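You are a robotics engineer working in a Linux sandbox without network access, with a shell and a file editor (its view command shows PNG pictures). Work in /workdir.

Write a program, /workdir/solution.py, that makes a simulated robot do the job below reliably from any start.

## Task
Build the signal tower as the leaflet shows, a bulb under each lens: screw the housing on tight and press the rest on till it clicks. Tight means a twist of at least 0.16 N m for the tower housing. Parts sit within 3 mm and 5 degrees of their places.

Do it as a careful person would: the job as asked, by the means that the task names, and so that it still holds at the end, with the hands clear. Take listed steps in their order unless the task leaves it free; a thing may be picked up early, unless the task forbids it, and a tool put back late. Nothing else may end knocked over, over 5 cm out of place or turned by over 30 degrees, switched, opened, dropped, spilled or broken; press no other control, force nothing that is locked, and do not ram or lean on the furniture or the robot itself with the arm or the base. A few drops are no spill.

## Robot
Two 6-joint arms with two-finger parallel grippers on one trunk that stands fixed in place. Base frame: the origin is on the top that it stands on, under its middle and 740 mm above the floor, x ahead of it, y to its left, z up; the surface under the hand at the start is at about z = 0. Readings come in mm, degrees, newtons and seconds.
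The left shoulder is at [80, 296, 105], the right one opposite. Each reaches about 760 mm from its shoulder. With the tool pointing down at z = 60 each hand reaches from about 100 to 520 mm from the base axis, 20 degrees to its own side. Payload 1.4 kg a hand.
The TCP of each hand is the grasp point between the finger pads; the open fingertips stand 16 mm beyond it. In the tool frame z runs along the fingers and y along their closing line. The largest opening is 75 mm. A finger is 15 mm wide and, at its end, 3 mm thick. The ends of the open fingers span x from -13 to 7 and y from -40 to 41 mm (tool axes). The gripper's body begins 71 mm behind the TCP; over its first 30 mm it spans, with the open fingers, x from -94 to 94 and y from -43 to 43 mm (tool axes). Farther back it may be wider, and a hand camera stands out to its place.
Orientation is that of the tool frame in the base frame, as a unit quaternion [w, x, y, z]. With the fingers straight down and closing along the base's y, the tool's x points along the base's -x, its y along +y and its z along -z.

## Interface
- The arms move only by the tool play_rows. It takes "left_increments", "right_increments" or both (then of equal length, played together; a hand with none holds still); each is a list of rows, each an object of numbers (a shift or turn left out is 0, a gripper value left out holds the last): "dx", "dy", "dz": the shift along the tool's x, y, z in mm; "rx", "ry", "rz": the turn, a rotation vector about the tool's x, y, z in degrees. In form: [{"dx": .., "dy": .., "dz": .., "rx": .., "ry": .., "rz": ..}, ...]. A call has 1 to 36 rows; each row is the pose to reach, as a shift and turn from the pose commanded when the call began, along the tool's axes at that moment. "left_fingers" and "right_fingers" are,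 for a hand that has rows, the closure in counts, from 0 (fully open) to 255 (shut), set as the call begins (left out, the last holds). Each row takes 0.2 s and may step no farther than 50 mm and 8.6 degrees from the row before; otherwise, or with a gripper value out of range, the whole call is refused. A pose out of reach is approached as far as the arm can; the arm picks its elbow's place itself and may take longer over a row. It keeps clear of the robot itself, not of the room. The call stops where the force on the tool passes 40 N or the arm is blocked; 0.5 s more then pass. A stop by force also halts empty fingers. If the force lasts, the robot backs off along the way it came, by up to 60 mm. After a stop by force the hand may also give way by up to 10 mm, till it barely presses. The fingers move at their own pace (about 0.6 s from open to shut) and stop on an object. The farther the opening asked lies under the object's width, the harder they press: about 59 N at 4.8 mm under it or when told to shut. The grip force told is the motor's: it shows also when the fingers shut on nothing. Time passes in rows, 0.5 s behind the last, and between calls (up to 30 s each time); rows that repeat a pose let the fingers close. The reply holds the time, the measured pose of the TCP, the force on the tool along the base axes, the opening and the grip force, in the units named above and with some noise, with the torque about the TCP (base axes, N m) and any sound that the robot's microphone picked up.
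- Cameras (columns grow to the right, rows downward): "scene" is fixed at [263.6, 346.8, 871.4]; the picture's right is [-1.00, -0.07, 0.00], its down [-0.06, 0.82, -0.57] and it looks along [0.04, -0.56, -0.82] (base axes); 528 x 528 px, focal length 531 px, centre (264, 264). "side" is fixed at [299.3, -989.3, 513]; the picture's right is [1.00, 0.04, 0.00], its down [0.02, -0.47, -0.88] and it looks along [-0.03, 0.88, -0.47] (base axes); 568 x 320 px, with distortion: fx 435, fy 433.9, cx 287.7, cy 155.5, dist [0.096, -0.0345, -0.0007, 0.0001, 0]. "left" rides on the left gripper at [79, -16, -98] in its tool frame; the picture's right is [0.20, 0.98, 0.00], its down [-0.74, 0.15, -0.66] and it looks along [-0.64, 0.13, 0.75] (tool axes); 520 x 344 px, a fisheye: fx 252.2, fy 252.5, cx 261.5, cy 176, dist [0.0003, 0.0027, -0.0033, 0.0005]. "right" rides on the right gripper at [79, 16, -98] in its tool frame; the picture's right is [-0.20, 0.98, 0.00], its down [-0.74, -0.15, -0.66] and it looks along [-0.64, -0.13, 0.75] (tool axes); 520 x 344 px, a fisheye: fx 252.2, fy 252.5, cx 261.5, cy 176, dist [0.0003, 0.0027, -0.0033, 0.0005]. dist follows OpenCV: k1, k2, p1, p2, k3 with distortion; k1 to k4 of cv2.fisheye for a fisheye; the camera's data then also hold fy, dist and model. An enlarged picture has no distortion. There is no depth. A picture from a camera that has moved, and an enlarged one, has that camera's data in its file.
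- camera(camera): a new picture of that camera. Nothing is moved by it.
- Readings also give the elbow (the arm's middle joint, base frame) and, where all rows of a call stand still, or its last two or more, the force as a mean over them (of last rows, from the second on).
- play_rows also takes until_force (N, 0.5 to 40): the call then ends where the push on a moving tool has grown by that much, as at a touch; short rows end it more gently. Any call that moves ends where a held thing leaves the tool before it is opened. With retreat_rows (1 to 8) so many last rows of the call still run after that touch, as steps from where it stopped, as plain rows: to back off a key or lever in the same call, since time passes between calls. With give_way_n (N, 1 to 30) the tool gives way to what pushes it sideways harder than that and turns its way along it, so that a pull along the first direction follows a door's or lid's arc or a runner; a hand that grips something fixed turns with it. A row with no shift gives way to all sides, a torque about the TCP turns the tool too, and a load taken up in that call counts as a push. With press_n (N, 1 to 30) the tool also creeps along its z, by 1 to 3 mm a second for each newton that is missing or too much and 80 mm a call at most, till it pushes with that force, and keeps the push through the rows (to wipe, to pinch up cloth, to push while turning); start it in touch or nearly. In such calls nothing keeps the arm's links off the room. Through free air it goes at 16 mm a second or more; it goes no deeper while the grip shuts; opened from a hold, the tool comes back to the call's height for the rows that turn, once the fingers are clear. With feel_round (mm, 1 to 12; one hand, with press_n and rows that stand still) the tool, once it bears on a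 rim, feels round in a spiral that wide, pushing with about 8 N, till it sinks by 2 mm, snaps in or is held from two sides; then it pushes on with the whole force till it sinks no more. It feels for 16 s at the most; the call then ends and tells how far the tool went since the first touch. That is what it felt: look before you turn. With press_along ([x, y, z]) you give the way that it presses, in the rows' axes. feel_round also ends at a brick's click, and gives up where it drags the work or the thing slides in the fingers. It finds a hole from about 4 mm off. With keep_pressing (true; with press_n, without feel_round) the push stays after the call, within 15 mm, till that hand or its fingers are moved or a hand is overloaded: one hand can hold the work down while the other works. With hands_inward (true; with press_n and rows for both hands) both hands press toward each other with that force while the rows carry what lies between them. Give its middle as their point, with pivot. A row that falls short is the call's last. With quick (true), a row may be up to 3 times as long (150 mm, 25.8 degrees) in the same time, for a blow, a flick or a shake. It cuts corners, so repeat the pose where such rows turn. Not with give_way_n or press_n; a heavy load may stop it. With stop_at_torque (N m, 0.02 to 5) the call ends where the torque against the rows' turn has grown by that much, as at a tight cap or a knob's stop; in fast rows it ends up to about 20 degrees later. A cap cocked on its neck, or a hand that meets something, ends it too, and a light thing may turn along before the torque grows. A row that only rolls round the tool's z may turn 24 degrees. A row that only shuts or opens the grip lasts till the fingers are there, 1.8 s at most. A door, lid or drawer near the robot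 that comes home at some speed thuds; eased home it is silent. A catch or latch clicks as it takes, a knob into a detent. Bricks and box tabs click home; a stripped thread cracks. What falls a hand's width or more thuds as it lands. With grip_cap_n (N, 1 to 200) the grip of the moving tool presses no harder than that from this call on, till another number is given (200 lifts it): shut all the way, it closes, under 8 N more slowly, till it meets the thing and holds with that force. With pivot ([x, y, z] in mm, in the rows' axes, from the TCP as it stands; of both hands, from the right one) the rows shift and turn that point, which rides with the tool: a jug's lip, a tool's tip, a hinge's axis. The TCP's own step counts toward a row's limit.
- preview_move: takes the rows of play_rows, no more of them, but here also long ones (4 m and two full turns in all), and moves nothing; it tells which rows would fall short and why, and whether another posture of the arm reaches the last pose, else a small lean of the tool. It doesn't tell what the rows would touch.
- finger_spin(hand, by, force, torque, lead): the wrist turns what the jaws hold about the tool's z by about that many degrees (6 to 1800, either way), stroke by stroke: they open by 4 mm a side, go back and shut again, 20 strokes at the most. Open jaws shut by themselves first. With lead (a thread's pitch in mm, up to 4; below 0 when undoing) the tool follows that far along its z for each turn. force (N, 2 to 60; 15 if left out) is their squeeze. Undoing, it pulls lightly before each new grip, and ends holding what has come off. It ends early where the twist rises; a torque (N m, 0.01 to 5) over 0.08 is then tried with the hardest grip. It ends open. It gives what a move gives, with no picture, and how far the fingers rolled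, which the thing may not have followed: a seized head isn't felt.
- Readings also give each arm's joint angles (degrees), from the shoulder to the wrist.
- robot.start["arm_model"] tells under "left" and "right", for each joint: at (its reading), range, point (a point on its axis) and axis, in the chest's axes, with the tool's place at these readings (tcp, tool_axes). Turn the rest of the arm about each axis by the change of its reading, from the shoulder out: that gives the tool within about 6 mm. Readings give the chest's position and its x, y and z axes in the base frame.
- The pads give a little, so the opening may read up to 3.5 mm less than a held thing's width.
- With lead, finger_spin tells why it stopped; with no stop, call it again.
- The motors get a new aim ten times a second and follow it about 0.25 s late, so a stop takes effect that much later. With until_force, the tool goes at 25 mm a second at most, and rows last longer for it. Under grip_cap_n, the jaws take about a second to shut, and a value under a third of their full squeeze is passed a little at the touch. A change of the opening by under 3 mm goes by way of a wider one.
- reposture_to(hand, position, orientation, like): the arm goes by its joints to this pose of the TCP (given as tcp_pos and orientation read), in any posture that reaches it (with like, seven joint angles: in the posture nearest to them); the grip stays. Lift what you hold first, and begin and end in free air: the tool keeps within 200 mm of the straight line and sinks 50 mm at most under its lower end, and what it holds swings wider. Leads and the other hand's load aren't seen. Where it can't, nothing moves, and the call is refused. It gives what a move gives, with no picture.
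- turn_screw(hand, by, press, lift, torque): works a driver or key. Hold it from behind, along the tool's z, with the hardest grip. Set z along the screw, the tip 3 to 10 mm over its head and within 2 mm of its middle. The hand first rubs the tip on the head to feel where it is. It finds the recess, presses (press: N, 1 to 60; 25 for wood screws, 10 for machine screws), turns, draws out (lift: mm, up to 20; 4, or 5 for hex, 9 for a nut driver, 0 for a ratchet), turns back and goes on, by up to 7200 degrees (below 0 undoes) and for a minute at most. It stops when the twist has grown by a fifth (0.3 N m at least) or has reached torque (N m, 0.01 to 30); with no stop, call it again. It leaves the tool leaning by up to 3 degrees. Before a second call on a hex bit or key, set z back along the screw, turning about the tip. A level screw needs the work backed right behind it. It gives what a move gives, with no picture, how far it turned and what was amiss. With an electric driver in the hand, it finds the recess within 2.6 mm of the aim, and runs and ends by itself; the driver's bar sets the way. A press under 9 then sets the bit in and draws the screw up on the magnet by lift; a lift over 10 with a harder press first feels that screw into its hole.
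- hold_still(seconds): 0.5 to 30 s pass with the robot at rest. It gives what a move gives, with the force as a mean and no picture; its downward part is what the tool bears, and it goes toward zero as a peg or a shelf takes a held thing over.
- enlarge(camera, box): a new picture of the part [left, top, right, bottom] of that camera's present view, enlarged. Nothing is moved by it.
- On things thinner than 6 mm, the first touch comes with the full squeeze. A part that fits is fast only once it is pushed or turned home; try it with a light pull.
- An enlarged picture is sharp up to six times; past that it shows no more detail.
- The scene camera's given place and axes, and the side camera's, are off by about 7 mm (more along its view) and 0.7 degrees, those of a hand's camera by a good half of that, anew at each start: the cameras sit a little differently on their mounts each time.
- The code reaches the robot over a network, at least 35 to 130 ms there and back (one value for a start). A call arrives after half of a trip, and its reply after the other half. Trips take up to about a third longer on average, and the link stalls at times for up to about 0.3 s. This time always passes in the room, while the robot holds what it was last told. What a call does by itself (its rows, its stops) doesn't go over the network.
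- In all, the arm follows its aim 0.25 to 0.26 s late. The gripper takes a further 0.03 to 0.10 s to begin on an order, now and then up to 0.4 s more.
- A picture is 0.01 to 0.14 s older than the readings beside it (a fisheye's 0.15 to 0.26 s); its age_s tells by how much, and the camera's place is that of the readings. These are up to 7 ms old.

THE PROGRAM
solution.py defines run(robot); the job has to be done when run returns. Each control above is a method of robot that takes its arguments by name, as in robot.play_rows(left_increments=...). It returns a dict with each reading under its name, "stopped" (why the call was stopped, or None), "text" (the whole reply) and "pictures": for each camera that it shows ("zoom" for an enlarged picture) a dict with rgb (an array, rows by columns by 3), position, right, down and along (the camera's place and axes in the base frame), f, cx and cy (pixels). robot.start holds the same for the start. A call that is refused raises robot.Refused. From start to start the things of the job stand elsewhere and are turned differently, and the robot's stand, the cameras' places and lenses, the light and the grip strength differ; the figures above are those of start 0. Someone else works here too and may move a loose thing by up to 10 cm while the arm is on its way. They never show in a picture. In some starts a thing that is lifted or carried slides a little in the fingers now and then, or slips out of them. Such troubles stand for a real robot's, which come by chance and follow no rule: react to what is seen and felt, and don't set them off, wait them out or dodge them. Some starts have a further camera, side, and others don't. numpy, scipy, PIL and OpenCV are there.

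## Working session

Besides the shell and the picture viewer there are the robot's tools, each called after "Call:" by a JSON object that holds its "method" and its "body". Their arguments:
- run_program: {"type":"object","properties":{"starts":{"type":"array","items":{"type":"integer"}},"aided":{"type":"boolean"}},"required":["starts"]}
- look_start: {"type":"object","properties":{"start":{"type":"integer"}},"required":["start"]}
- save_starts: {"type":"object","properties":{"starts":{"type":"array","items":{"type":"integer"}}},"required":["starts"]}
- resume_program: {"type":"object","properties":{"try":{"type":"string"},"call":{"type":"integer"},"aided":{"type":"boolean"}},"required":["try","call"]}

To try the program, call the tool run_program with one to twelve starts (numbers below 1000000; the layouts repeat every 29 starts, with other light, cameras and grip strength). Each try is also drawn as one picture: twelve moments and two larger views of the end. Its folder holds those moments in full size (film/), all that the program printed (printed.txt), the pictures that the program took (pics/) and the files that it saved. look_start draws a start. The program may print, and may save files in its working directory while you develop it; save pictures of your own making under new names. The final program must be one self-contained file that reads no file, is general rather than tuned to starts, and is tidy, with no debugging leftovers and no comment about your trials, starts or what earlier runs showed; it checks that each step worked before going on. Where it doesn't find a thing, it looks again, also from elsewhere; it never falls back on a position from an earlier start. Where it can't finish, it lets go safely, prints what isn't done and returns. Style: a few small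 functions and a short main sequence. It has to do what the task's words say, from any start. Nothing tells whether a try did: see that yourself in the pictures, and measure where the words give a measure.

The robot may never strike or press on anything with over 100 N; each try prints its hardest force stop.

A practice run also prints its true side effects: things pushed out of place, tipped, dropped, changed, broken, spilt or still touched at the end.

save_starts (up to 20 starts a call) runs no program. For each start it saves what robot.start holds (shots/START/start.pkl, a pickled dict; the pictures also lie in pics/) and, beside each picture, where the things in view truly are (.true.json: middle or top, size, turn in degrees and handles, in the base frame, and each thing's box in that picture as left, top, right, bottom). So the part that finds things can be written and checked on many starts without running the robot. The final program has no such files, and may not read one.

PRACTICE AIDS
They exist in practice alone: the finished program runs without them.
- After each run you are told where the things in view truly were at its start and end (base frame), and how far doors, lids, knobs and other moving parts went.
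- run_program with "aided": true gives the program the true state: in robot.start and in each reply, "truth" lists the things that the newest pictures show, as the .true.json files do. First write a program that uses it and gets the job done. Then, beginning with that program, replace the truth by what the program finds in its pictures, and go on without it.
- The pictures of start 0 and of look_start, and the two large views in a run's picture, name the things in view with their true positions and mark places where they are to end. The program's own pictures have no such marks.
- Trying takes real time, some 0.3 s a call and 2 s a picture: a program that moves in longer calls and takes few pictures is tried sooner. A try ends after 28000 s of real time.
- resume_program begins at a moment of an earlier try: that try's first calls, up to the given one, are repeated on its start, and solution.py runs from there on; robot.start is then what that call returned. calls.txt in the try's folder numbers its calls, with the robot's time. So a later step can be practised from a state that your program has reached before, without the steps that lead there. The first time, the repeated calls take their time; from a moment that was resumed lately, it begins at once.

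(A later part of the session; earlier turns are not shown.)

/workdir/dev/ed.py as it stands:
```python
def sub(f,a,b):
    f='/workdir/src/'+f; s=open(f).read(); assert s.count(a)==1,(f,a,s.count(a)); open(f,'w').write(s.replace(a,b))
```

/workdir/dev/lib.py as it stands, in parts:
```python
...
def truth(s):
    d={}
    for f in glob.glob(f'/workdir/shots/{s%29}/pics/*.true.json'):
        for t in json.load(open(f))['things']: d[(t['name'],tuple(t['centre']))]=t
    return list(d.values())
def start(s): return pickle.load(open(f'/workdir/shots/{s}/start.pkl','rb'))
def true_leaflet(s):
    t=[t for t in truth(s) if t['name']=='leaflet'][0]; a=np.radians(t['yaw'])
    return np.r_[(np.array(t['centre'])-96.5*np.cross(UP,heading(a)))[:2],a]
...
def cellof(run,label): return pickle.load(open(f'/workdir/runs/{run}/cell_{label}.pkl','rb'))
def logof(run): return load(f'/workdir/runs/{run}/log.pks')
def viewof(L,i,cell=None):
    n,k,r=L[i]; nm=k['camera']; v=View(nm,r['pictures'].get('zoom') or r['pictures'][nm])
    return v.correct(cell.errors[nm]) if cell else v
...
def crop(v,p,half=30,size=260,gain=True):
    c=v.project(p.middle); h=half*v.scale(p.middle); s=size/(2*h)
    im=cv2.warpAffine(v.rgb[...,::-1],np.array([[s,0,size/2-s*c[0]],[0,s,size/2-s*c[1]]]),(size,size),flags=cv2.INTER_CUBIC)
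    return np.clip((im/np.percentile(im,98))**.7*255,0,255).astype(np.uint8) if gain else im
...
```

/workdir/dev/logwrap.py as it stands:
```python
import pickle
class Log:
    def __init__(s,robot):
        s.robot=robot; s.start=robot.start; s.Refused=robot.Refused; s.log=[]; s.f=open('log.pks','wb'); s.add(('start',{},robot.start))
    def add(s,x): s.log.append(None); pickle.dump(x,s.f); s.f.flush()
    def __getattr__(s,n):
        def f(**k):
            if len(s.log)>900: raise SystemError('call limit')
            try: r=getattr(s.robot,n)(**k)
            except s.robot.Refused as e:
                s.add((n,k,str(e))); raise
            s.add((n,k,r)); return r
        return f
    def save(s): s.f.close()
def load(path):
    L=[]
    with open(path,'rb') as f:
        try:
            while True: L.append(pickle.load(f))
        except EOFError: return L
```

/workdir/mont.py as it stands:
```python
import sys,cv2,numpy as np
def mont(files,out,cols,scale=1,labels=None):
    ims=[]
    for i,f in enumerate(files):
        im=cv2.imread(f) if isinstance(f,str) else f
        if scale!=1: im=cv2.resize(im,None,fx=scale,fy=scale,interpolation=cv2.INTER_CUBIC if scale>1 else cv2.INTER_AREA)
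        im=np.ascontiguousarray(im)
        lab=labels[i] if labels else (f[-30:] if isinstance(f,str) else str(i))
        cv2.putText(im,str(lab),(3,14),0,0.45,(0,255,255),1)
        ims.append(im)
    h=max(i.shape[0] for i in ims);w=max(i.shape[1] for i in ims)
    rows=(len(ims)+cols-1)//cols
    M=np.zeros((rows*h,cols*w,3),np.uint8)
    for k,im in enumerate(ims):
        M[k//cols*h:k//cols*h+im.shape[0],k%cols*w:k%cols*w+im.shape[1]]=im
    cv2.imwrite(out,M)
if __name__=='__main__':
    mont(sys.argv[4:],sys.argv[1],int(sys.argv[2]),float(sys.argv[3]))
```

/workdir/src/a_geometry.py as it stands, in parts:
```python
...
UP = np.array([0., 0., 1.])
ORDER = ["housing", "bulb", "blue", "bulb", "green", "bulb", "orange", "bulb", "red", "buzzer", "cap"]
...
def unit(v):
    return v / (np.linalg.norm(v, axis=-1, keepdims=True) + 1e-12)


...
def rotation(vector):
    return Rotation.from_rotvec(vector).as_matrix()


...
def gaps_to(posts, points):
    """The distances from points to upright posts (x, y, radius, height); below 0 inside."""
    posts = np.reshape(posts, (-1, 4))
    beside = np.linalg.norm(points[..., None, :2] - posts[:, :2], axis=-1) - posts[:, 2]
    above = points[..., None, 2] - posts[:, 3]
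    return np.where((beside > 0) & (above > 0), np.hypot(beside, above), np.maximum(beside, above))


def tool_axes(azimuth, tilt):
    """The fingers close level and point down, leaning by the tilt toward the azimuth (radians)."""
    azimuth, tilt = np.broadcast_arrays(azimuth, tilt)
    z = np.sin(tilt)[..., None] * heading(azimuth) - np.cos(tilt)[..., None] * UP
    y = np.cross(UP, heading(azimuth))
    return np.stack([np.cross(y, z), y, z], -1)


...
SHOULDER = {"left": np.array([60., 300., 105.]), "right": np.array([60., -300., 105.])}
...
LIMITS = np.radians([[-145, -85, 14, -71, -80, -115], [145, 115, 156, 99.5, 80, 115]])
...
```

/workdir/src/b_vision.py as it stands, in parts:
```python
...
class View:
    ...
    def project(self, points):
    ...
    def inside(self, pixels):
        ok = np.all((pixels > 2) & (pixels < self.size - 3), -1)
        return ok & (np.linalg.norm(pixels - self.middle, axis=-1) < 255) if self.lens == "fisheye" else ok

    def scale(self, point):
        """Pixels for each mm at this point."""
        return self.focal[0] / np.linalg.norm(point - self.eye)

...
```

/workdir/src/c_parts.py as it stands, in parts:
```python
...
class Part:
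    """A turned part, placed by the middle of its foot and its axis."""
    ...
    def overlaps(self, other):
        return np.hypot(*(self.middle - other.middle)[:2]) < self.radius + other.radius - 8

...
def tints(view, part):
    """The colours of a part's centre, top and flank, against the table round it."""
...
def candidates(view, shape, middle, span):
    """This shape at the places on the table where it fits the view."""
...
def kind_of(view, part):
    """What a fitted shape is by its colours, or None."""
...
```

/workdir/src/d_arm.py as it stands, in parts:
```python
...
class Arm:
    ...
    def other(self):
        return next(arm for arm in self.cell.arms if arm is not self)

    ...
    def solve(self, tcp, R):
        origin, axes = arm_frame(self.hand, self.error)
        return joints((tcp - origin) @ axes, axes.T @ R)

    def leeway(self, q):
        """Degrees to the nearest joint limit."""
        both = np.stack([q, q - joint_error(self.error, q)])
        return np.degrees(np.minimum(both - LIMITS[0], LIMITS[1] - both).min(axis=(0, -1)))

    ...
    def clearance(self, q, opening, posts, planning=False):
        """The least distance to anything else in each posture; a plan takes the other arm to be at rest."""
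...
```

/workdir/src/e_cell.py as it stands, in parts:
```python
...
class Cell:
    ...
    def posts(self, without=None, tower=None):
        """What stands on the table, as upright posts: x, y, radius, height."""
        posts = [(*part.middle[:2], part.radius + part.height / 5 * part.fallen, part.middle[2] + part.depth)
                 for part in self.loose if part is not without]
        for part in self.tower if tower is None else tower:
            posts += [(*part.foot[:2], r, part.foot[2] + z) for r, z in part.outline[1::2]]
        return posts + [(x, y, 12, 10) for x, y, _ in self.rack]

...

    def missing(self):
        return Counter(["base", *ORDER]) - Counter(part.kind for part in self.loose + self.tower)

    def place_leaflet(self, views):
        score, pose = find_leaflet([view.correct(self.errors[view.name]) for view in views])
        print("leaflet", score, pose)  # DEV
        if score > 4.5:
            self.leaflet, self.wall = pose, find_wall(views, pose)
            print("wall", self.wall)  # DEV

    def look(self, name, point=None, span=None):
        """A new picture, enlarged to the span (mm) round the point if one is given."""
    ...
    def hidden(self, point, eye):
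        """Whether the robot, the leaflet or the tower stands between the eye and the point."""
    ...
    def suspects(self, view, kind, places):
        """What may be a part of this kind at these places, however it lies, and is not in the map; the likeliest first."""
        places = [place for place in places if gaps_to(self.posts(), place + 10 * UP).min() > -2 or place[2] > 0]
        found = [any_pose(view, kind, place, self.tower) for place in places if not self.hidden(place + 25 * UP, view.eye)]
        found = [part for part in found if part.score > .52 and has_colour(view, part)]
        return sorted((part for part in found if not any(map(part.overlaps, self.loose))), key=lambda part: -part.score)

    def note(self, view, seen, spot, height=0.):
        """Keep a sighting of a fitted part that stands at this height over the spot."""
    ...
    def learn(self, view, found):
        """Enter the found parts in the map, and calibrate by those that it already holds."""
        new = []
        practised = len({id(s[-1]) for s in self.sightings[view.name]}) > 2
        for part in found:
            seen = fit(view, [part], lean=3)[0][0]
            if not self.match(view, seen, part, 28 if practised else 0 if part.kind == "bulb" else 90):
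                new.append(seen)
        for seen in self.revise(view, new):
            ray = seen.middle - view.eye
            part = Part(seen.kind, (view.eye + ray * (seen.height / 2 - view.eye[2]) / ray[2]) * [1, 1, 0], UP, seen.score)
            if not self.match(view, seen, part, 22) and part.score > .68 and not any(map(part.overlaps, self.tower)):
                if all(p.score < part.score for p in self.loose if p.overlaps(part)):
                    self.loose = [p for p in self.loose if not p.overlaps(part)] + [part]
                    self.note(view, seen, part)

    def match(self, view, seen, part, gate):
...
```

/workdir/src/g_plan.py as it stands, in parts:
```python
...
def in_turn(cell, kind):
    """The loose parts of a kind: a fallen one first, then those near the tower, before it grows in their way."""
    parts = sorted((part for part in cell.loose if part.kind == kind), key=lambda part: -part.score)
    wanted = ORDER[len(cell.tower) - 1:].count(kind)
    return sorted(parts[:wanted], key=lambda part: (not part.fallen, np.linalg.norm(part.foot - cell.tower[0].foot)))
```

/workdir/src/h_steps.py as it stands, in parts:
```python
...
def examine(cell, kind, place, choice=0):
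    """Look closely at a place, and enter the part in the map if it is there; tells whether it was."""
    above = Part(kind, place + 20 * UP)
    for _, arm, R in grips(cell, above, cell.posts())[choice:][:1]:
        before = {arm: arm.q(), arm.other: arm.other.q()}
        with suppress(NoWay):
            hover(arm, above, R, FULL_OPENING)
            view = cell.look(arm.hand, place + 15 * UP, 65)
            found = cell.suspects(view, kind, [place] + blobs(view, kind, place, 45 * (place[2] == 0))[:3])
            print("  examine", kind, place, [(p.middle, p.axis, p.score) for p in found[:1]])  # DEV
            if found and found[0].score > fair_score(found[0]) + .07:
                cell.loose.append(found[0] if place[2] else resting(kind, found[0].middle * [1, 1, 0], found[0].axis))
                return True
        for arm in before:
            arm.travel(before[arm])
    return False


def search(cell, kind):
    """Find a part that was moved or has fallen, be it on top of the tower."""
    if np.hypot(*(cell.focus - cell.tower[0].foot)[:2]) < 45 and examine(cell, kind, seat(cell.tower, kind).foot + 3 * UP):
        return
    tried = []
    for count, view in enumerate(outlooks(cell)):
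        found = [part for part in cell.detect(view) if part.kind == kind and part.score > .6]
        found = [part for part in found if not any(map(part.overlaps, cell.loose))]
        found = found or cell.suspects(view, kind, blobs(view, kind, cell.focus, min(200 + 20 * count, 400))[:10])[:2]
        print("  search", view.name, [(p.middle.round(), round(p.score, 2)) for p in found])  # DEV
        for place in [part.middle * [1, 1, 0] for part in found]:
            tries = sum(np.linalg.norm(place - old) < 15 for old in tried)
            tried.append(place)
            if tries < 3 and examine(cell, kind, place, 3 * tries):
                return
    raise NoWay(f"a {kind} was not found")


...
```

```bash
cd /workdir/runs/032_start109; ls | head; ls pics | wc -l; cat printed.txt; awk '{print $1,$2,$4}' calls.txt | sed -n 95,175p | tr '\n' ';'; ls pics | sed -n 40,130p | grep png | tr '\n' ' '
```

```text
calls.txt
film
film.png
pics
printed.txt
solution.py
892
trouble: the left arm was stopped: stopped in row 7 (left hand): the held thing left the tool; the commanded pose is now the measured one
trouble: the green is not where it was
trouble: a green was not found
trouble: a green was not found
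Not done: green, bulb, orange, bulb, red, buzzer, cap (it failed again and again).
95 236.8 camera;96 239.6 enlarge;97 241.4 enlarge;98 243.0 enlarge;99 244.2 enlarge;100 245.4 enlarge;101 248.2 play_rows;102 252.5 play_rows;103 252.5 camera;104 255.0 enlarge;105 260.1 play_rows;106 260.2 camera;107 262.0 enlarge;108 263.7 enlarge;109 270.4 play_rows;110 270.4 camera;111 273.1 enlarge;112 274.9 enlarge;113 283.4 play_rows;114 283.4 camera;115 285.5 enlarge;116 286.7 enlarge;117 293.4 play_rows;118 297.7 play_rows;119 297.8 camera;120 300.8 enlarge;121 302.7 enlarge;122 304.5 enlarge;123 306.0 enlarge;124 314.6 play_rows;125 318.5 play_rows;126 318.6 camera;127 321.9 enlarge;128 323.8 enlarge;129 325.3 enlarge;130 327.0 enlarge;131 333.4 play_rows;132 338.8 play_rows;133 338.9 enlarge;134 342.0 play_rows;135 342.1 enlarge;136 343.8 play_rows;137 345.2 play_rows;138 347.3 play_rows;139 348.7 play_rows;140 352.0 play_rows;141 352.0 camera;142 358.2 play_rows;143 363.4 play_rows;144 363.4 enlarge;145 370.7 play_rows;146 376.6 play_rows;147 376.6 enlarge;148 379.6 play_rows;149 379.7 enlarge;150 381.5 play_rows;151 382.7 play_rows;152 384.1 play_rows;153 386.0 play_rows;154 386.1 enlarge;155 389.6 play_rows;156 389.7 enlarge;157 391.9 play_rows;158 392.5 enlarge;159 394.0 play_rows;160 394.1 enlarge;161 395.7 play_rows;162 395.7 enlarge;163 397.2 play_rows;164 397.3 enlarge;165 398.8 play_rows;166 401.8 play_rows;167 401.8 enlarge;168 403.5 play_rows;169 405.5 play_rows;170 411.6 play_rows;171 411.7 enlarge;172 413.6 play_rows;173 415.7 play_rows;174 416.9 play_rows;175 418.3 play_rows;040_zoom.png 041_zoom.png 042_zoom.png 044_zoom.png 045_zoom.png 046_zoom.png 047_zoom.png 048_zoom.png 049_zoom.png 051_zoom.png 052_zoom.png 053_zoom.png 054_zoom.png 055_zoom.png 056_zoom.png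 057_zoom.png 058_zoom.png 060_zoom.png 061_zoom.png 062_zoom.png 063_zoom.png 064_zoom.png 065_zoom.png 066_zoom.png 067_zoom.png 068_zoom.png 070_zoom.png 071_zoom.png 072_zoom.png 073_zoom.png 075_zoom.png 076_zoom.png 077_zoom.png 078_zoom.png 080_zoom.png 084_left.png 085_zoom.png 086_zoom.png 087_zoom.png 090_left.png 091_zoom.png 092_zoom.png 093_zoom.png 094_zoom.png 097_left.png 098_zoom.png 
```

View /workdir/runs/032_start109/film.png

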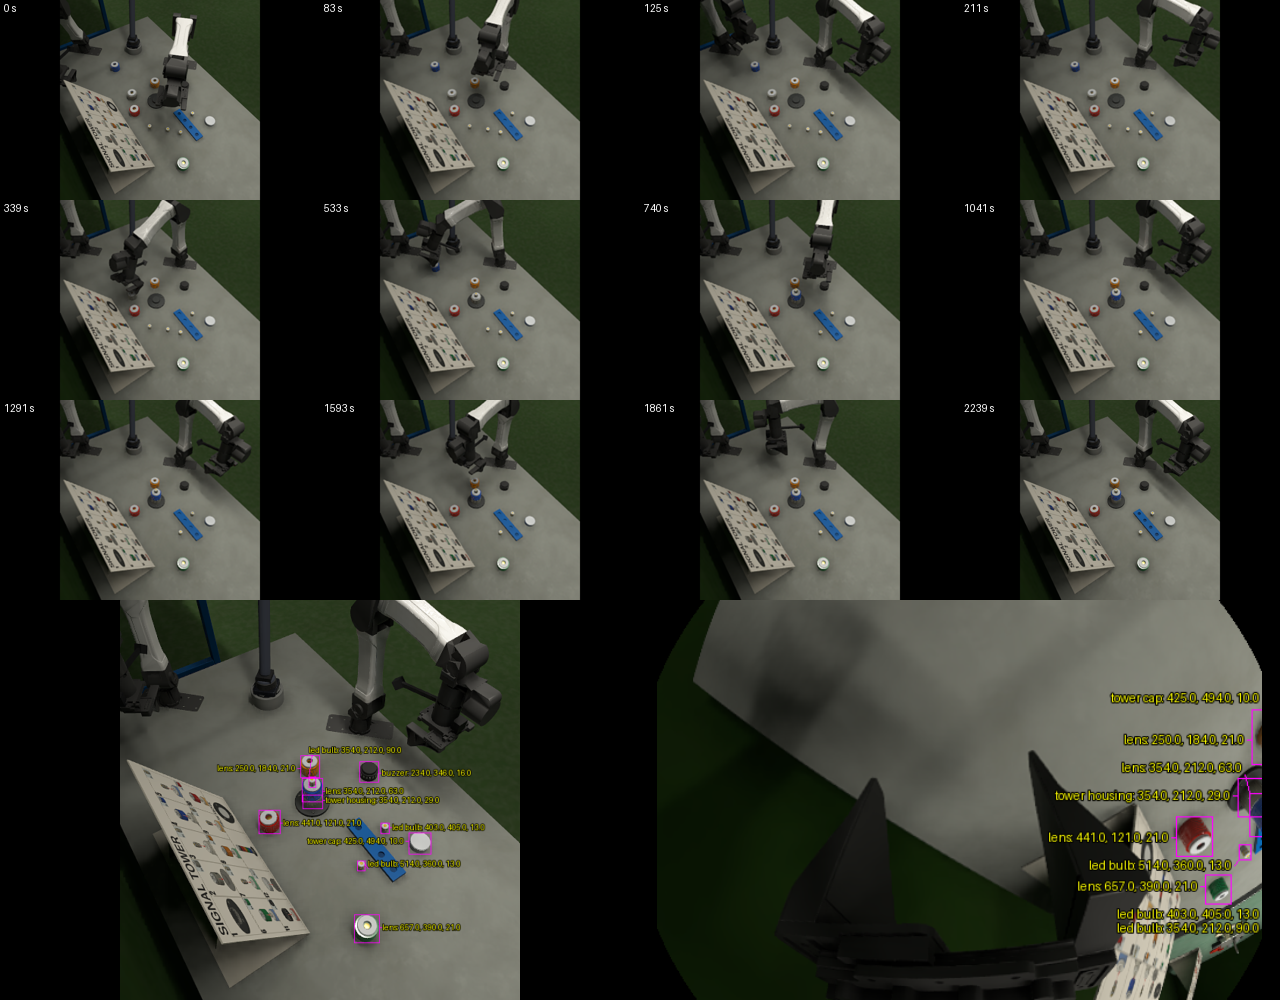

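```bash
cd /workdir; cp solution.py /tmp/solution_032.py; cat > solution.py <<'E'
import sys; sys.path.insert(0,'/workdir/dev')
from devrun import *
import devrun as D
def stop(cell): raise SystemError('survey only')
D.clear_site=stop
E
```

```text
(no output)
```

Call:
{"method": "run_program", "body": {"starts": [109], "aided": true}}

```text
start 109: the program crashed; ended at 303 s after 133 calls; force stops 0; side effects: none; picture: runs/033_start109/film.png
truly, at the start (base frame, mm): tower housing middle [349.0, 83.0, 21.0], turned -127.0 degrees; led bulb middle [403.0, 405.0, 13.0], turned 169.0 degrees; lens middle [177.0, -64.0, 21.0], turned 27.0 degrees; led bulb middle [510.0, 299.0, 13.0], turned -127.0 degrees; lens middle [657.0, 390.0, 21.0], turned -7.0 degrees; led bulb middle [511.0, 212.0, 13.0], turned -124.0 degrees; lens middle [250.0, 184.0, 21.0], turned 79.0 degrees; led bulb middle [514.0, 360.0, 13.0], turned -170.0 degrees; lens middle [441.0, 121.0, 21.0], turned -131.0 degrees; buzzer middle [234.0, 346.0, 16.0], turned 24.0 degrees; tower cap middle [425.0, 494.0, 10.0], turned 133.0 degrees; leaflet middle [605.0, 58.0, 133.0], turned -135.0 degrees
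truly, at the end (base frame, mm): tower housing middle [349.0, 83.0, 21.0], turned -127.0 degrees; led bulb middle [403.0, 405.0, 13.0], turned 169.0 degrees; lens middle [177.0, -64.0, 21.0], turned 27.0 degrees; led bulb middle [510.0, 299.0, 13.0], turned -127.0 degrees; lens middle [657.0, 390.0, 21.0], turned -7.0 degrees; led bulb middle [511.0, 212.0, 13.0], turned -124.0 degrees; lens middle [250.0, 184.0, 21.0], turned 79.0 degrees; led bulb middle [514.0, 360.0, 13.0], turned -170.0 degrees; lens middle [441.0, 121.0, 21.0], turned -131.0 degrees; buzzer middle [234.0, 346.0, 16.0], turned 24.0 degrees; tower cap middle [425.0, 494.0, 10.0], turned 133.0 degrees; leaflet middle [605.0, 58.0, 133.0], turned -135.0 degrees
 [521s cpu 198]
Traceback (most recent call last):
  File "/workdir/dev/devrun.py", line 49, in run
    try: _run(robot)
         ~~~~^^^^^^^
  File "/workdir/src/h_steps.py", line 334, in run
    persist(cell, clear_site)
    ~~~~~~~^^^^^^^^^^^^^^^^^^
  File "/workdir/src/h_steps.py", line 323, in persist
    return step(cell, *arguments)
  File "solution.py", line 4, in stop
    def stop(cell): raise SystemError('survey only')
                    ^^^^^^^^^^^^^^^^^^^^^^^^^^^^^^^^
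SystemError: survey only
```

```bash
cd /workdir; cp /tmp/solution_032.py solution.py; cat runs/033_start109/out.txt | cut -c1-400; cd dev; cat > t67.py <<'E'
from lib import *
run='033_start109'; L=logof(run); cell=cellof(run,'00'); c=np.array([657,390,21.])
print(true_leaflet(109),cell.leaflet,cell.wall)
ims=[]
for i,(n,k,r) in enumerate(L):
    if n=='play_rows': cell.reply=r
    if n not in('camera','enlarge'): continue
    v=viewof(L,i,cell)
    if not v.inside(v.project(c)): continue
    C=list(candidates(v,'lens',c*[1,1,0],40)); C=[p for p in C if np.linalg.norm(p.middle-c)<30]
    print(i,n,v.name,f'{v.scale(c):.2f}',cell.hidden(c+20*UP,v.eye),[((p.middle-c).round(),round(float(p.score),2),kind_of(v,p),np.round(tints(v,p)[2],2)) for p in C[:1]])
    cv2.imwrite(f'/workdir/v/e{i}.png',crop(v,Part('lens',c*[1,1,0]),50,200,False)); ims.append(f'/workdir/v/e{i}.png')
import os; os.system('cd /workdir; python3 mont.py v/a.png 8 1 '+' '.join(ims[:24]))
E
python3 t67.py
```

```text
leaflet 17.503444165660717 [536.   116.    -2.36]
wall (array([ 0.68, -0.74,  0.  ]), np.float64(551.0492748824631))
leaflet 29.98533319851324 [538.   117.    -2.36]
wall (array([ 0.68, -0.74,  0.  ]), np.float64(551.6703312674078))
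map base(352,211|0.86) cap(652,389|0.92) cap(424,494|0.92) red(440,119|0.95) oran(248,183|0.95) hous(348,82|0.88) bulb(510,211|0.82) blue(175,-65|0.92) bulb(509,298|0.82) bulb(402,404|0.85) bulb(513,359|0.82) buzz(233,345|0.93)
survey time 521 rack 40
checkpoint 00 call 133
[536.76 126.24  -2.36] [538.   117.    -2.36] (array([ 0.68, -0.74,  0.  ]), np.float64(551.6703312674078))
3 camera scene 0.59 False [(array([-1., -1., -0.]), 0.83, None, array([-0.53, -0.29, -0.45], dtype=float32))]
4 camera side 0.40 False [(array([-1., -2., -0.]), 0.79, 'green', array([-1.18, -0.31, -0.66], dtype=float32))]
5 camera right 0.30 False [(array([-4.,  4., -0.]), 0.63, 'green', array([-1.16, -0.44, -0.8 ], dtype=float32))]
6 camera left 0.47 False [(array([-2., -2., -0.]), 0.47, 'green', array([-1.16, -0.37, -0.72], dtype=float32))]
8 camera left 0.43 False [(array([ 0., -2., -0.]), 0.77, 'green', array([-1.02, -0.3 , -0.68], dtype=float32))]
13 camera right 0.30 True []
15 camera right 0.29 False []
18 camera left 0.47 False []
20 camera left 0.48 False []
22 camera left 0.42 False [(array([-2., -2., -0.]), 0.74, 'green', array([-1.05, -0.33, -0.68], dtype=float32))]
25 camera right 0.30 True []
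28 enlarge scene 1.56 False [(array([ 0., -2., -0.]), 0.89, 'green', array([-0.8 , -0.4 , -0.65], dtype=float32))]
48 enlarge scene 1.52 False [(array([ 0., -1., -0.]), 0.88, 'green', array([-0.8 , -0.41, -0.66], dtype=float32))]
56 enlarge side 1.08 False [(array([ 0., -1., -0.]), 0.88, 'green', array([-1.24, -0.36, -0.71], dtype=float32))]
58 enlarge side 1.02 False [(array([ 0., -1., -0.]), 0.86, 'green', array([-1.22, -0.35, -0.73], dtype=float32))]
59 enlarge side 0.79 False [(array([ 0., -1., -0.]), 0.86, 'green', array([-1.28, -0.34, -0.7 ], dtype=float32))]
60 enlarge side 0.80 False [(array([ 0., -1., -0.]), 0.88, 'green', array([-1.22, -0.32, -0.7 ], dtype=float32))]
63 enlarge side 0.73 False [(array([-1., -2., -0.]), 0.86, 'green', array([-1.19, -0.33, -0.72], dtype=float32))]
65 enlarge side 0.72 False [(array([ 0., -1., -0.]), 0.86, 'green', array([-1.26, -0.34, -0.71], dtype=float32))]
68 camera left 0.47 False []
69 enlarge left 0.72 False []
70 enlarge left 0.33 False []
71 enlarge left 0.36 False []
74 camera left 0.48 False []
75 enlarge left 0.37 False []
76 enlarge left 0.35 False []
77 enlarge left 0.81 False []
80 camera left 0.42 False [(array([-1., -1., -0.]), 0.76, 'green', array([-1.  , -0.35, -0.73], dtype=float32))]
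81 enlarge left 0.30 False [(array([-2., -2., -0.]), 0.84, 'green', array([-1.02, -0.36, -0.68], dtype=float32))]
90 camera right 0.30 False []
91 enlarge right 0.78 False []
93 enlarge right 0.48 False []
95 enlarge right 0.26 False []
98 camera right 0.30 False [(array([-2.,  3., -0.]), 0.64, 'green', array([-1.11, -0.48, -0.8 ], dtype=float32))]
99 enlarge right 0.44 False [(array([-2., -4., -0.]), 0.82, 'green', array([-1.23, -0.51, -0.86], dtype=float32))]
100 enlarge right 0.22 False [(array([ 0.,  0., -0.]), 0.68, 'green', array([-1.15, -0.51, -0.85], dtype=float32))]
106 camera left 0.60 False [(array([ 0., -2., -0.]), 0.86, 'green', array([-1.04, -0.3 , -0.64], dtype=float32))]
107 enlarge left 0.44 False [(array([ 0., -2., -0.]), 0.83, 'green', array([-1.05, -0.33, -0.65], dtype=float32))]
109 camera left 0.63 False [(array([ 0., -1., -0.]), 0.88, 'green', array([-1.05, -0.25, -0.58], dtype=float32))]
110 enlarge left 0.52 False [(array([ 0., -1., -0.]), 0.88, 'green', array([-1.04, -0.27, -0.59], dtype=float32))]
129 camera right 0.37 False [(array([-3., -2., -0.]), 0.64, 'green', array([-1.07, -0.58, -0.86], dtype=float32))]
130 enlarge right 0.83 False [(array([-3., -3., -0.]), 0.85, 'green', array([-1.2 , -0.51, -0.85], dtype=float32))]
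131 enlarge right 0.33 False [(array([-4.,  2., -0.]), 0.59, 'green', array([-1.16, -0.48, -0.82], dtype=float32))]
132 enlarge right 0.46 False [(array([-2., -2., -0.]), 0.75, 'green', array([-1.1 , -0.49, -0.81], dtype=float32))]
```

View /workdir/v/a.png

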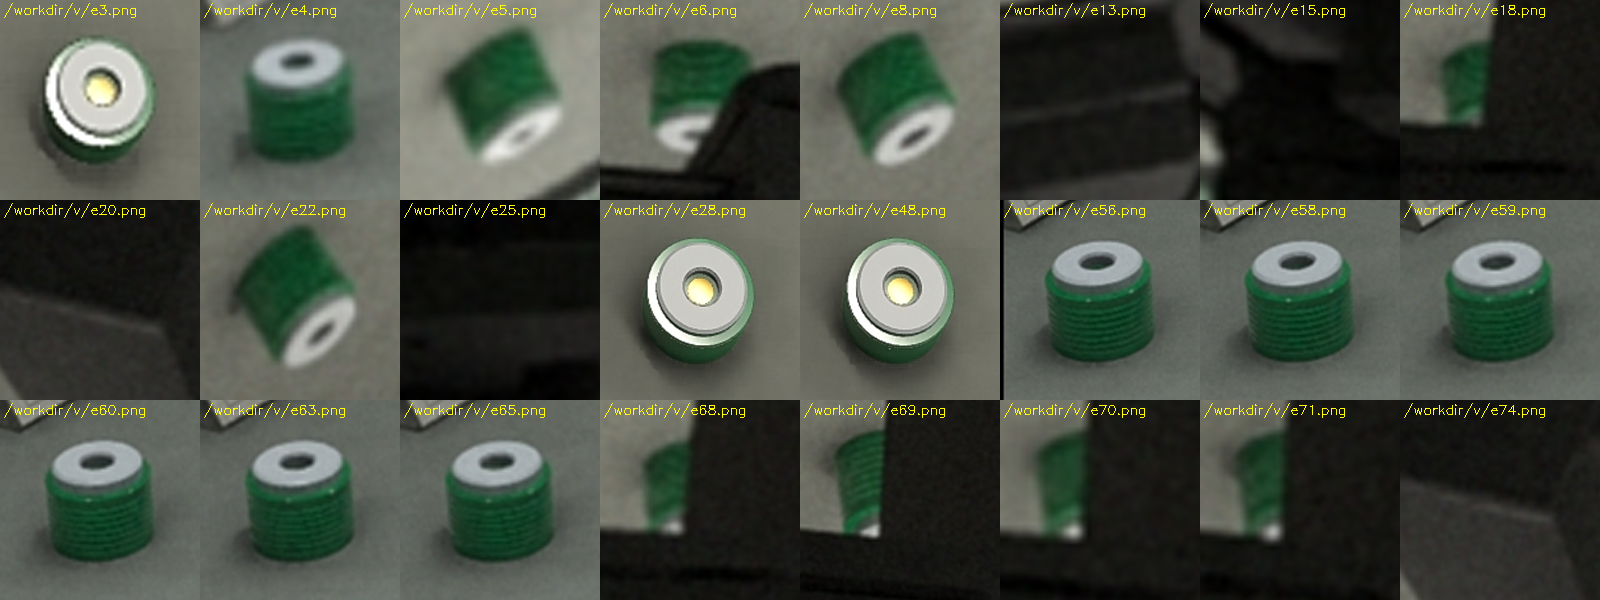

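```bash
cd /workdir; cat runs/0{27,30,31}_*/out.txt | grep -E "^  sight" | awk '{s=$(NF-1); k=$2" -> "$NF; if(s>.54||($2=="bulb"&&s>.45)) n[k]++} END{for(k in n)print k,n[k]}' | sort; for f in runs/0{27,30,31}_*/out.txt; do grep -m1 "^map" $f | awk '{print NF-1}'; done | sort | uniq -c
```

```text
base -> None 30
blue -> None 32
blue -> blue 36
bulb -> None 82
bulb -> bulb 178
buzzer -> None 1
buzzer -> buzzer 51
cap -> None 5
cap -> cap 50
green -> None 24
green -> green 36
green -> housing 2
housing -> None 33
housing -> housing 43
orange -> None 23
orange -> orange 42
red -> None 8
red -> red 64
     25 12
      4 13
      1 14
```

```bash
cd /workdir; for f in runs/0{27,30,31}_*/out.txt; do grep -m1 "^map" $f | awk -v f=$f '{if(NF>13)print f,$0}'; done | cut -c1-420; grep -h "survey time" runs/0{27,30,31}_*/out.txt | awk '{print $3}' | sort -n | tr '\n' ' '; grep -h "checkpoint 00" runs/0{27,30,31}_*/out.txt | awk '{print $4}' | sort -n | tr '\n' ' '
```

```text
runs/027_start19/out.txt map base(355,213|0.79) red(493,294|0.89) cap(237,352|0.89) blue(235,-2|0.87) oran(123,-103|0.86) gree(454,221|0.82) bulb(373,461|0.80) hous(190,138|0.85) bulb(647,409|0.79) bulb(368,399|0.78) buzz(359,105|0.81) bulb(309,290|0.80) bulb(368,401|0.80)
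runs/030_start43/out.txt map base(352,212|0.78) red(692,342|0.94) cap(636,414|0.91) gree(502,223|0.90) blue(208,47|0.88) hous(250,246|0.86) buzz(264,366|0.85) bulb(370,499|0.84) oran(297,161|0.89) bulb(444,291|0.80) bulb(609,314|0.78) bulb(607,259|0.75) cap(233,184|0.68)
runs/030_start55/out.txt map base(354,214|0.77) red(463,510|0.94) cap(654,437|0.90) gree(247,254|0.88) oran(221,161|0.92) hous(269,343|0.86) blue(257,-28|0.86) buzz(184,72|0.83) bulb(550,526|0.80) bulb(624,500|0.79) bulb(437,247|0.73) bulb(272,81|0.76) cap(282,391|0.69)
runs/030_start57/out.txt map base(251,-51|0.79) blue(210,-188|0.96) gree(106,36|0.93) red(289,-167|0.93) hous(242,-328|0.88) buzz(273,28|0.81) cap(435,240|0.79) oran(94,-129|0.84) bulb(341,174|0.78) bulb(333,113|0.78) bulb(301,174|0.78) bulb(144,-55|0.85) cap(266,-387|0.71)
runs/030_start66/out.txt map base(354,213|0.81) red(362,533|0.95) gree(550,290|0.93) cap(653,476|0.93) hous(183,234|0.86) oran(428,225|0.92) buzz(350,300|0.85) cap(-134,18|0.70) cap(153,171|0.69) blue(178,50|0.92) bulb(234,323|0.86) bulb(451,306|0.82) bulb(497,343|0.82) bulb(545,504|0.82)
192 193 196 199 201 201 239 257 262 266 268 268 282 284 291 295 307 325 329 330 332 341 355 401 402 425 429 455 494 580 14 14 15 16 16 16 16 16 16 16 16 16 16 16 16 16 16 16 16 16 16 17 18 24 29 31 38 38 50 68 
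```

```bash
cd /workdir/dev; cat > e3.py <<'E'
from ed import sub
sub('e_cell.py','''    def missing(self):
        return Counter(["base", *ORDER]) - Counter(part.kind for part in self.loose + self.tower)
''','''    def missing(self):
        return Counter(["base", *ORDER]) - Counter(part.kind for part in self.loose + self.tower)

    def trusted(self):
        """The loose parts, but for kinds of which the map holds more than there can be."""
        surplus = Counter(part.kind for part in self.loose + self.tower) - Counter(["base", *ORDER])
        return [part for part in self.loose if part.kind not in surplus]

    def enter(self, part):
        self.loose = [other for other in self.loose if not other.overlaps(part)] + [part]
''')
sub('e_cell.py','''        places = [place for place in places if gaps_to(self.posts(), place + 10 * UP).min() > -2 or place[2] > 0]
''','''        places = [place for place in places if gaps_to(self.posts(), place + 10 * UP).min() > -2 or place[2] > 0]
''')
sub('e_cell.py','''                if all(p.score < part.score for p in self.loose if p.overlaps(part)):
                    self.loose = [p for p in self.loose if not p.overlaps(part)] + [part]
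                    self.note(view, seen, part)
''','''                rivals = self.trusted() if part.kind in self.missing() else self.loose
                if all(p.score < part.score for p in rivals if p.overlaps(part)):
                    self.enter(part)
                    self.note(view, seen, part)
        for part in sorted(self.loose, key=lambda part: part.score):        # calibration may show two to be one
            self.enter(part)
''')
sub('e_cell.py','''not any(map(part.overlaps, self.loose))), key''','''not any(map(part.overlaps, self.trusted()))), key''')
sub('h_steps.py','''if not any(map(part.overlaps, cell.loose))]''','''if not any(map(part.overlaps, cell.trusted()))]''')
sub('h_steps.py','''                cell.loose.append(found[0] if place[2]''','''                cell.enter(found[0] if place[2]''')
E
python3 e3.py; grep -n "gaps_to(self.posts()" ../src/e_cell.py
```

```text
134:        places = [place for place in places if gaps_to(self.posts(), place + 10 * UP).min() > -2 or place[2] > 0]
```

```bash
cd /workdir; ls runs/030_start63 runs/030_start67 | grep -v fit_ | tr '\n' ' '; python3 - <<'E'
import sys; sys.path.insert(0,'dev')
from lib import *
for s in (5,9):
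    print(s,[(t['name'][:9],t['centre'],t['yaw']) for t in truth(s)],true_leaflet(s))
    st=start(s); print({k:st[k] for k in st if 'tcp_pos' in k or 'joint' in k})
E
ls shots/5/pics shots/9/pics; python3 mont.py v/a.png 3 1 shots/5/pics/*scene.png shots/5/pics/*left.png shots/5/pics/*right.png shots/9/pics/*scene.png shots/9/pics/*left.png shots/9/pics/*right.png
```

```text
runs/030_start63: calls.txt cell_00.pkl cell_01.pkl cell_01t.pkl cell_02.pkl film film.png log.pks out.txt pics printed.txt solution.py  runs/030_start67: calls.txt cell_00.pkl cell_01.pkl cell_01t.pkl cell_02.pkl cell_03.pkl cell_04.pkl cell_05.pkl film film.png log.pks out.txt pics printed.txt solution.py 5 [('tower hou', [464.0, -195.0, 21.0], -118.0), ('led bulb', [198.0, 69.0, 13.0], -46.0), ('lens', [783.0, 27.0, 21.0], -14.0), ('led bulb', [396.0, 75.0, 13.0], -172.0), ('lens', [175.0, 135.0, 21.0], 72.0), ('led bulb', [570.0, -75.0, 13.0], 69.0), ('lens', [389.0, -94.0, 21.0], -172.0), ('led bulb', [445.0, -127.0, 13.0], 144.0), ('lens', [295.0, 17.0, 21.0], 94.0), ('buzzer', [512.0, 30.0, 16.0], 56.0), ('tower cap', [34.0, -113.0, 10.0], -178.0), ('leaflet', [549.0, 233.0, 133.0], -6.0)] [538.91 137.03  -0.1 ]
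{'left_tcp_pos': [305.1, 297.2, 179.6], 'left_joint angles': [0.4, -20.8, 0.0, 110.7, 62.1, 89.9, 0.7], 'right_tcp_pos': [399.2, -297.3, 130.6], 'right_joint angles': [0.3, 24.8, 0.0, 72.8, 82.0, 89.7, 0.5]}
9 [('tower hou', [52.0, 111.0, 21.0], 124.0), ('led bulb', [326.0, 230.0, 13.0], 120.0), ('lens', [31.0, -112.0, 21.0], -130.0), ('led bulb', [743.0, 165.0, 13.0], -167.0), ('lens', [142.0, 18.0, 21.0], -130.0), ('led bulb', [698.0, 44.0, 13.0], 56.0), ('lens', [240.0, 267.0, 21.0], -50.0), ('led bulb', [169.0, 97.0, 13.0], 174.0), ('lens', [419.0, 163.0, 21.0], 26.0), ('buzzer', [275.0, 141.0, 16.0], 102.0), ('tower cap', [768.0, -19.0, 10.0], -69.0), ('leaflet', [438.0, -184.0, 133.0], 178.0)] [441.37 -87.56   3.11]
{'left_tcp_pos': [396.8, 297.4, 131.9], 'left_joint angles': [0.3, 24.8, 0.0, 72.6, 82.7, 89.8, 0.5], 'right_tcp_pos': [399.3, -298.6, 130.8], 'right_joint angles': [0.2, 24.9, 0.0, 72.7, 82.1, 89.8, -0.1]}
shots/5/pics:
000_left.json
000_left.png
000_left.true.json
000_right.json
000_right.png
000_right.true.json
000_scene.json
000_scene.png
000_scene.true.json
000_side.json
000_side.png
000_side.true.json

shots/9/pics:
000_left.json
000_left.png
000_left.true.json
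000_right.json
000_right.png
000_right.true.json
000_scene.json
000_scene.png
000_scene.true.json
000_side.json
000_side.png
000_side.true.json
```

View /workdir/v/a.png

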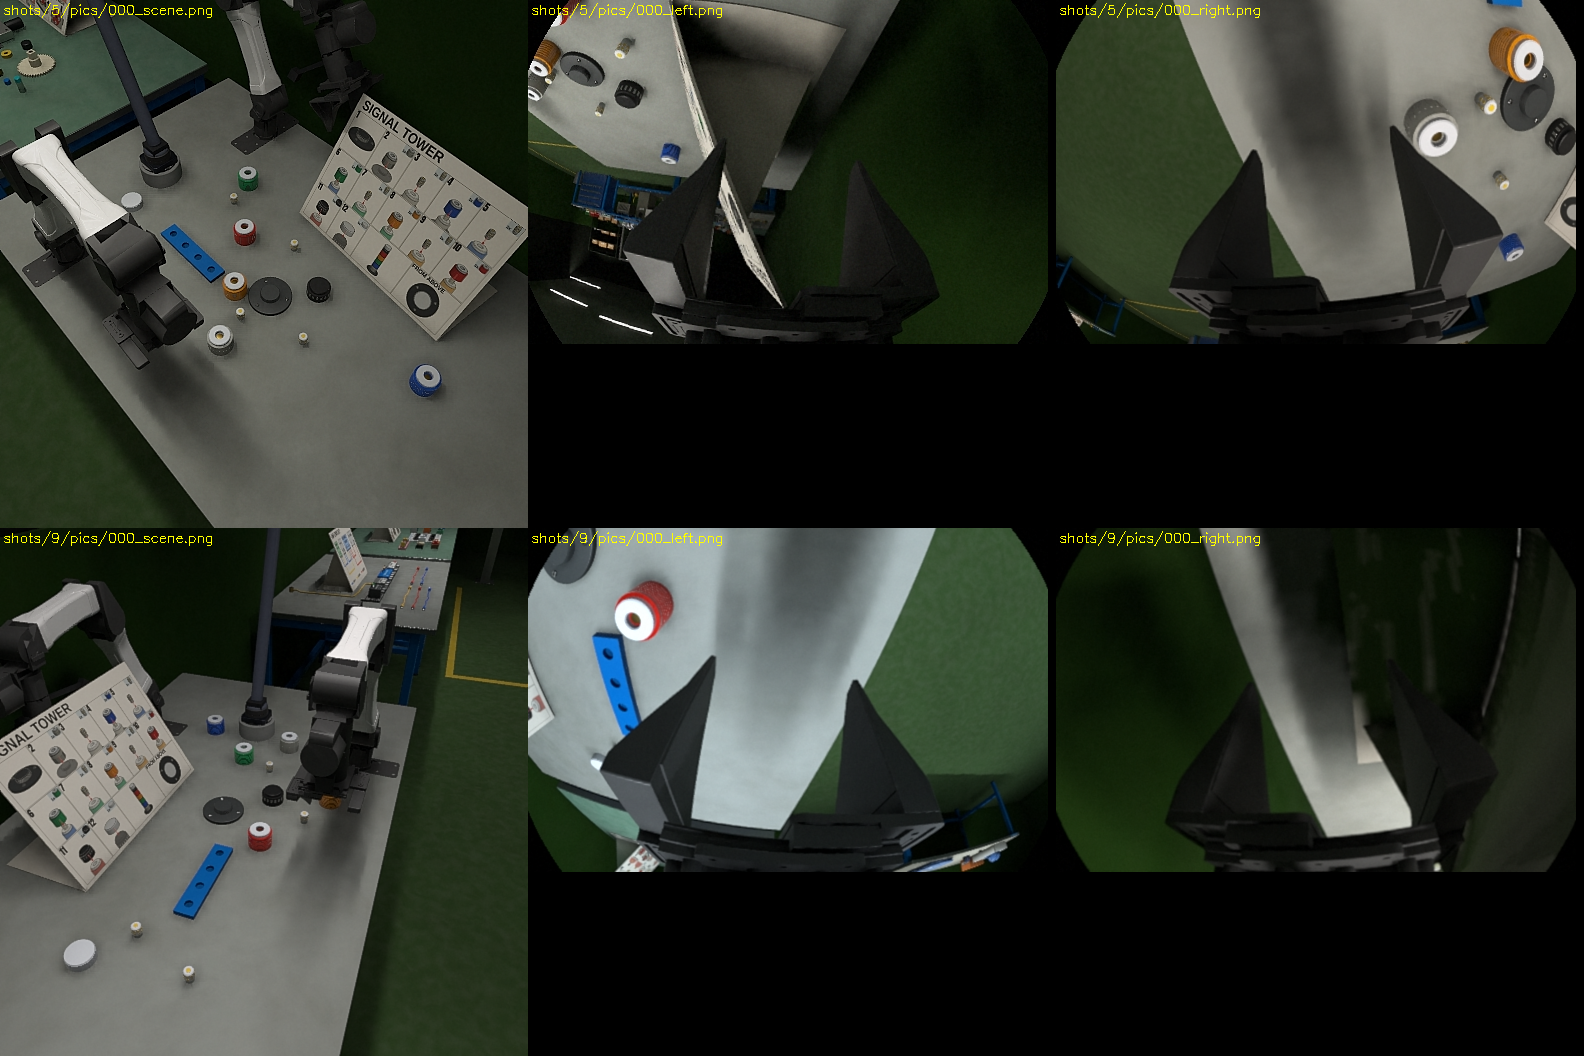

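```bash
cd /workdir/dev; python3 - <<'E'
from lib import *
st=start(9); m=st['arm_model']['left']
print(m if len(str(m))<1500 else str(m)[:1500])
L=logof('030_start67'); print([l for l in L[2][2]['text'].split('\n') if 'allow' in l])
E
grep -E "checkpoint|^map|trouble" ../runs/030_start67/out.txt ../runs/030_start63/out.txt | cut -c1-330
```

```text
{'at': [0.28, 24.84, 0.0, 72.65, 82.68, 89.76, 0.5], 'range': [[-148.0, 173.0], [-88.0, 118.0], [0.0, 0.0], [2.0, 175.0], [-88.0, 88.0], [2.0, 178.0], [-118.0, 118.0]], 'point': [[60.0, 300.0, -40.9], [80.0, 299.9, 0.0], [80.0, 299.9, 0.0], [190.9, 299.3, 239.6], [441.6, 298.1, 267.2], [480.9, 297.9, 193.1], [441.3, 298.0, 157.9]], 'axis': [[0.0, 0.0, -1.0], [0.0049, 1.0, 0.0], [0.0, 0.0, 0.0], [0.0049, 1.0, 0.0], [0.0049, 1.0, 0.0], [1.0, -0.0049, -0.0029], [0.0029, 0.0042, 1.0]], 'slides': [False, False, False, False, False, False, False], 'tcp': [396.9, 297.3, 27.0], 'tool_axes': [[-1.0, -0.0038, 0.0029], [-0.0038, 1.0, -0.0042], [-0.0029, -0.0042, -1.0]]}
["right joints allow a turn about the tool's z of: [120.0, -120.0]"]
../runs/030_start67/out.txt:map base(353,51|0.74) red(420,163|0.89) cap(772,-18|0.87) gree(145,17|0.90) bulb(747,165|0.84) oran(245,268|0.92) blue(33,-114|0.84) hous(56,112|0.87) bulb(702,45|0.81) buzz(279,142|0.83) bulb(330,231|0.81) bulb(173,97|0.75)
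../runs/030_start67/out.txt:checkpoint 00 call 14
../runs/030_start67/out.txt:checkpoint 01 call 34
../runs/030_start67/out.txt:checkpoint 01t call 61
../runs/030_start67/out.txt:checkpoint 02 call 79
../runs/030_start67/out.txt:checkpoint 03 call 98
../runs/030_start67/out.txt:checkpoint 04 call 116
../runs/030_start67/out.txt:checkpoint 05 call 135
../runs/030_start67/out.txt:trouble: no hand can bring the bulb to the tower
../runs/030_start67/out.txt:trouble: no hand can bring the bulb to the tower
../runs/030_start63/out.txt:trouble: the left arm was stopped: stopped in row 8 (left hand): the force on the tool passed its limit at 50 N (the readings are from after the stop); the commanded pose is now the measured one
../runs/030_start63/out.txt:map base(451,-52|0.77) blue(784,26|0.86) cap(33,-115|0.95) red(297,16|0.85) gree(174,134|0.89) oran(391,-95|0.89) hous(465,-197|0.80) buzz(512,29|0.78) bulb(570,-76|0.72) bulb(447,-128|0.75) bulb(197,68|0.80) bulb(396,73|0.70)
../runs/030_start63/out.txt:checkpoint 00 call 17
../runs/030_start63/out.txt:checkpoint 01 call 37
../runs/030_start63/out.txt:checkpoint 01t call 75
../runs/030_start63/out.txt:checkpoint 02 call 96
../runs/030_start63/out.txt:trouble: no hand can bring the blue to the tower
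../runs/030_start63/out.txt:trouble: no hand can bring the blue to the tower
```

```bash
cd /workdir/dev; cat > rake.py <<'E'
NAIL = np.array([1.5, 0, 14.])
def rake_ways(cell, part, pitches=(12,15,18,21,25)):
    out=[]
    for arm in cell.arms:
        inward = unit((SHOULDER[arm.hand] - part.foot) * [1, 1, 0])
        for pitch in pitches:
          for turn in (-15,-8,0,8,15):
           for sign in (1,-1):
            R = tool_axes(np.arctan2(-inward[1], -inward[0]) + np.radians(turn), np.radians(90 - pitch)) @ rotation(sign*np.pi/2*UP)
            for short in range(0, 22, 1):
                touch = part.foot + (part.height+2.4) * UP + short * inward
                q = arm.solve(touch - R @ NAIL + np.array([0*UP, 12*UP, 60*inward, 120*inward]), R)
                if arm.leeway(q).min() > 0:
                    out.append((short, -arm.clearance(q, 0, cell.posts(part), planning=True).min(), pitch, turn, sign, arm.hand, R, inward)); break
    return sorted(out, key=lambda o:o[:2])
E
cat > t68.py <<'E'
from lib import *
exec(open('rake.py').read())
LIMITS[0,2]=np.radians(8)
for run,lab,kind in (('030_start63','02','blue'),('030_start67','05','cap')):
    cell=cellof(run,lab); p=in_turn(cell,kind)[0]; print(p.foot)
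    for w in [w for w in rake_ways(cell,p) if w[1]<-1][:8]: print(w[:6])
E
python3 t68.py
```

```text
[782.37  26.62   0.  ]
(12, np.float64(-4.414978727286218), 21, 15, -1, 'right')
(13, np.float64(-4.481496506319331), 21, -15, 1, 'right')
(14, np.float64(-4.8730344353862165), 21, 8, -1, 'right')
(14, np.float64(-4.414978727287277), 21, -8, 1, 'right')
(14, np.float64(-1.0996291058788579), 18, 0, 1, 'right')
(20, np.float64(-5.5648858146402205), 21, 0, -1, 'right')
(20, np.float64(-5.50174919174178), 21, 0, 1, 'right')
(20, np.float64(-3.306623983848308), 15, 8, 1, 'right')
[770.84 -17.67   0.  ]
(11, np.float64(-2.2264671453186935), 18, 0, 1, 'left')
(16, np.float64(-5.244030474771023), 21, 0, 1, 'left')
(16, np.float64(-1.6992664844506606), 25, -15, 1, 'left')
(18, np.float64(-4.971321399528449), 25, -8, 1, 'left')
```

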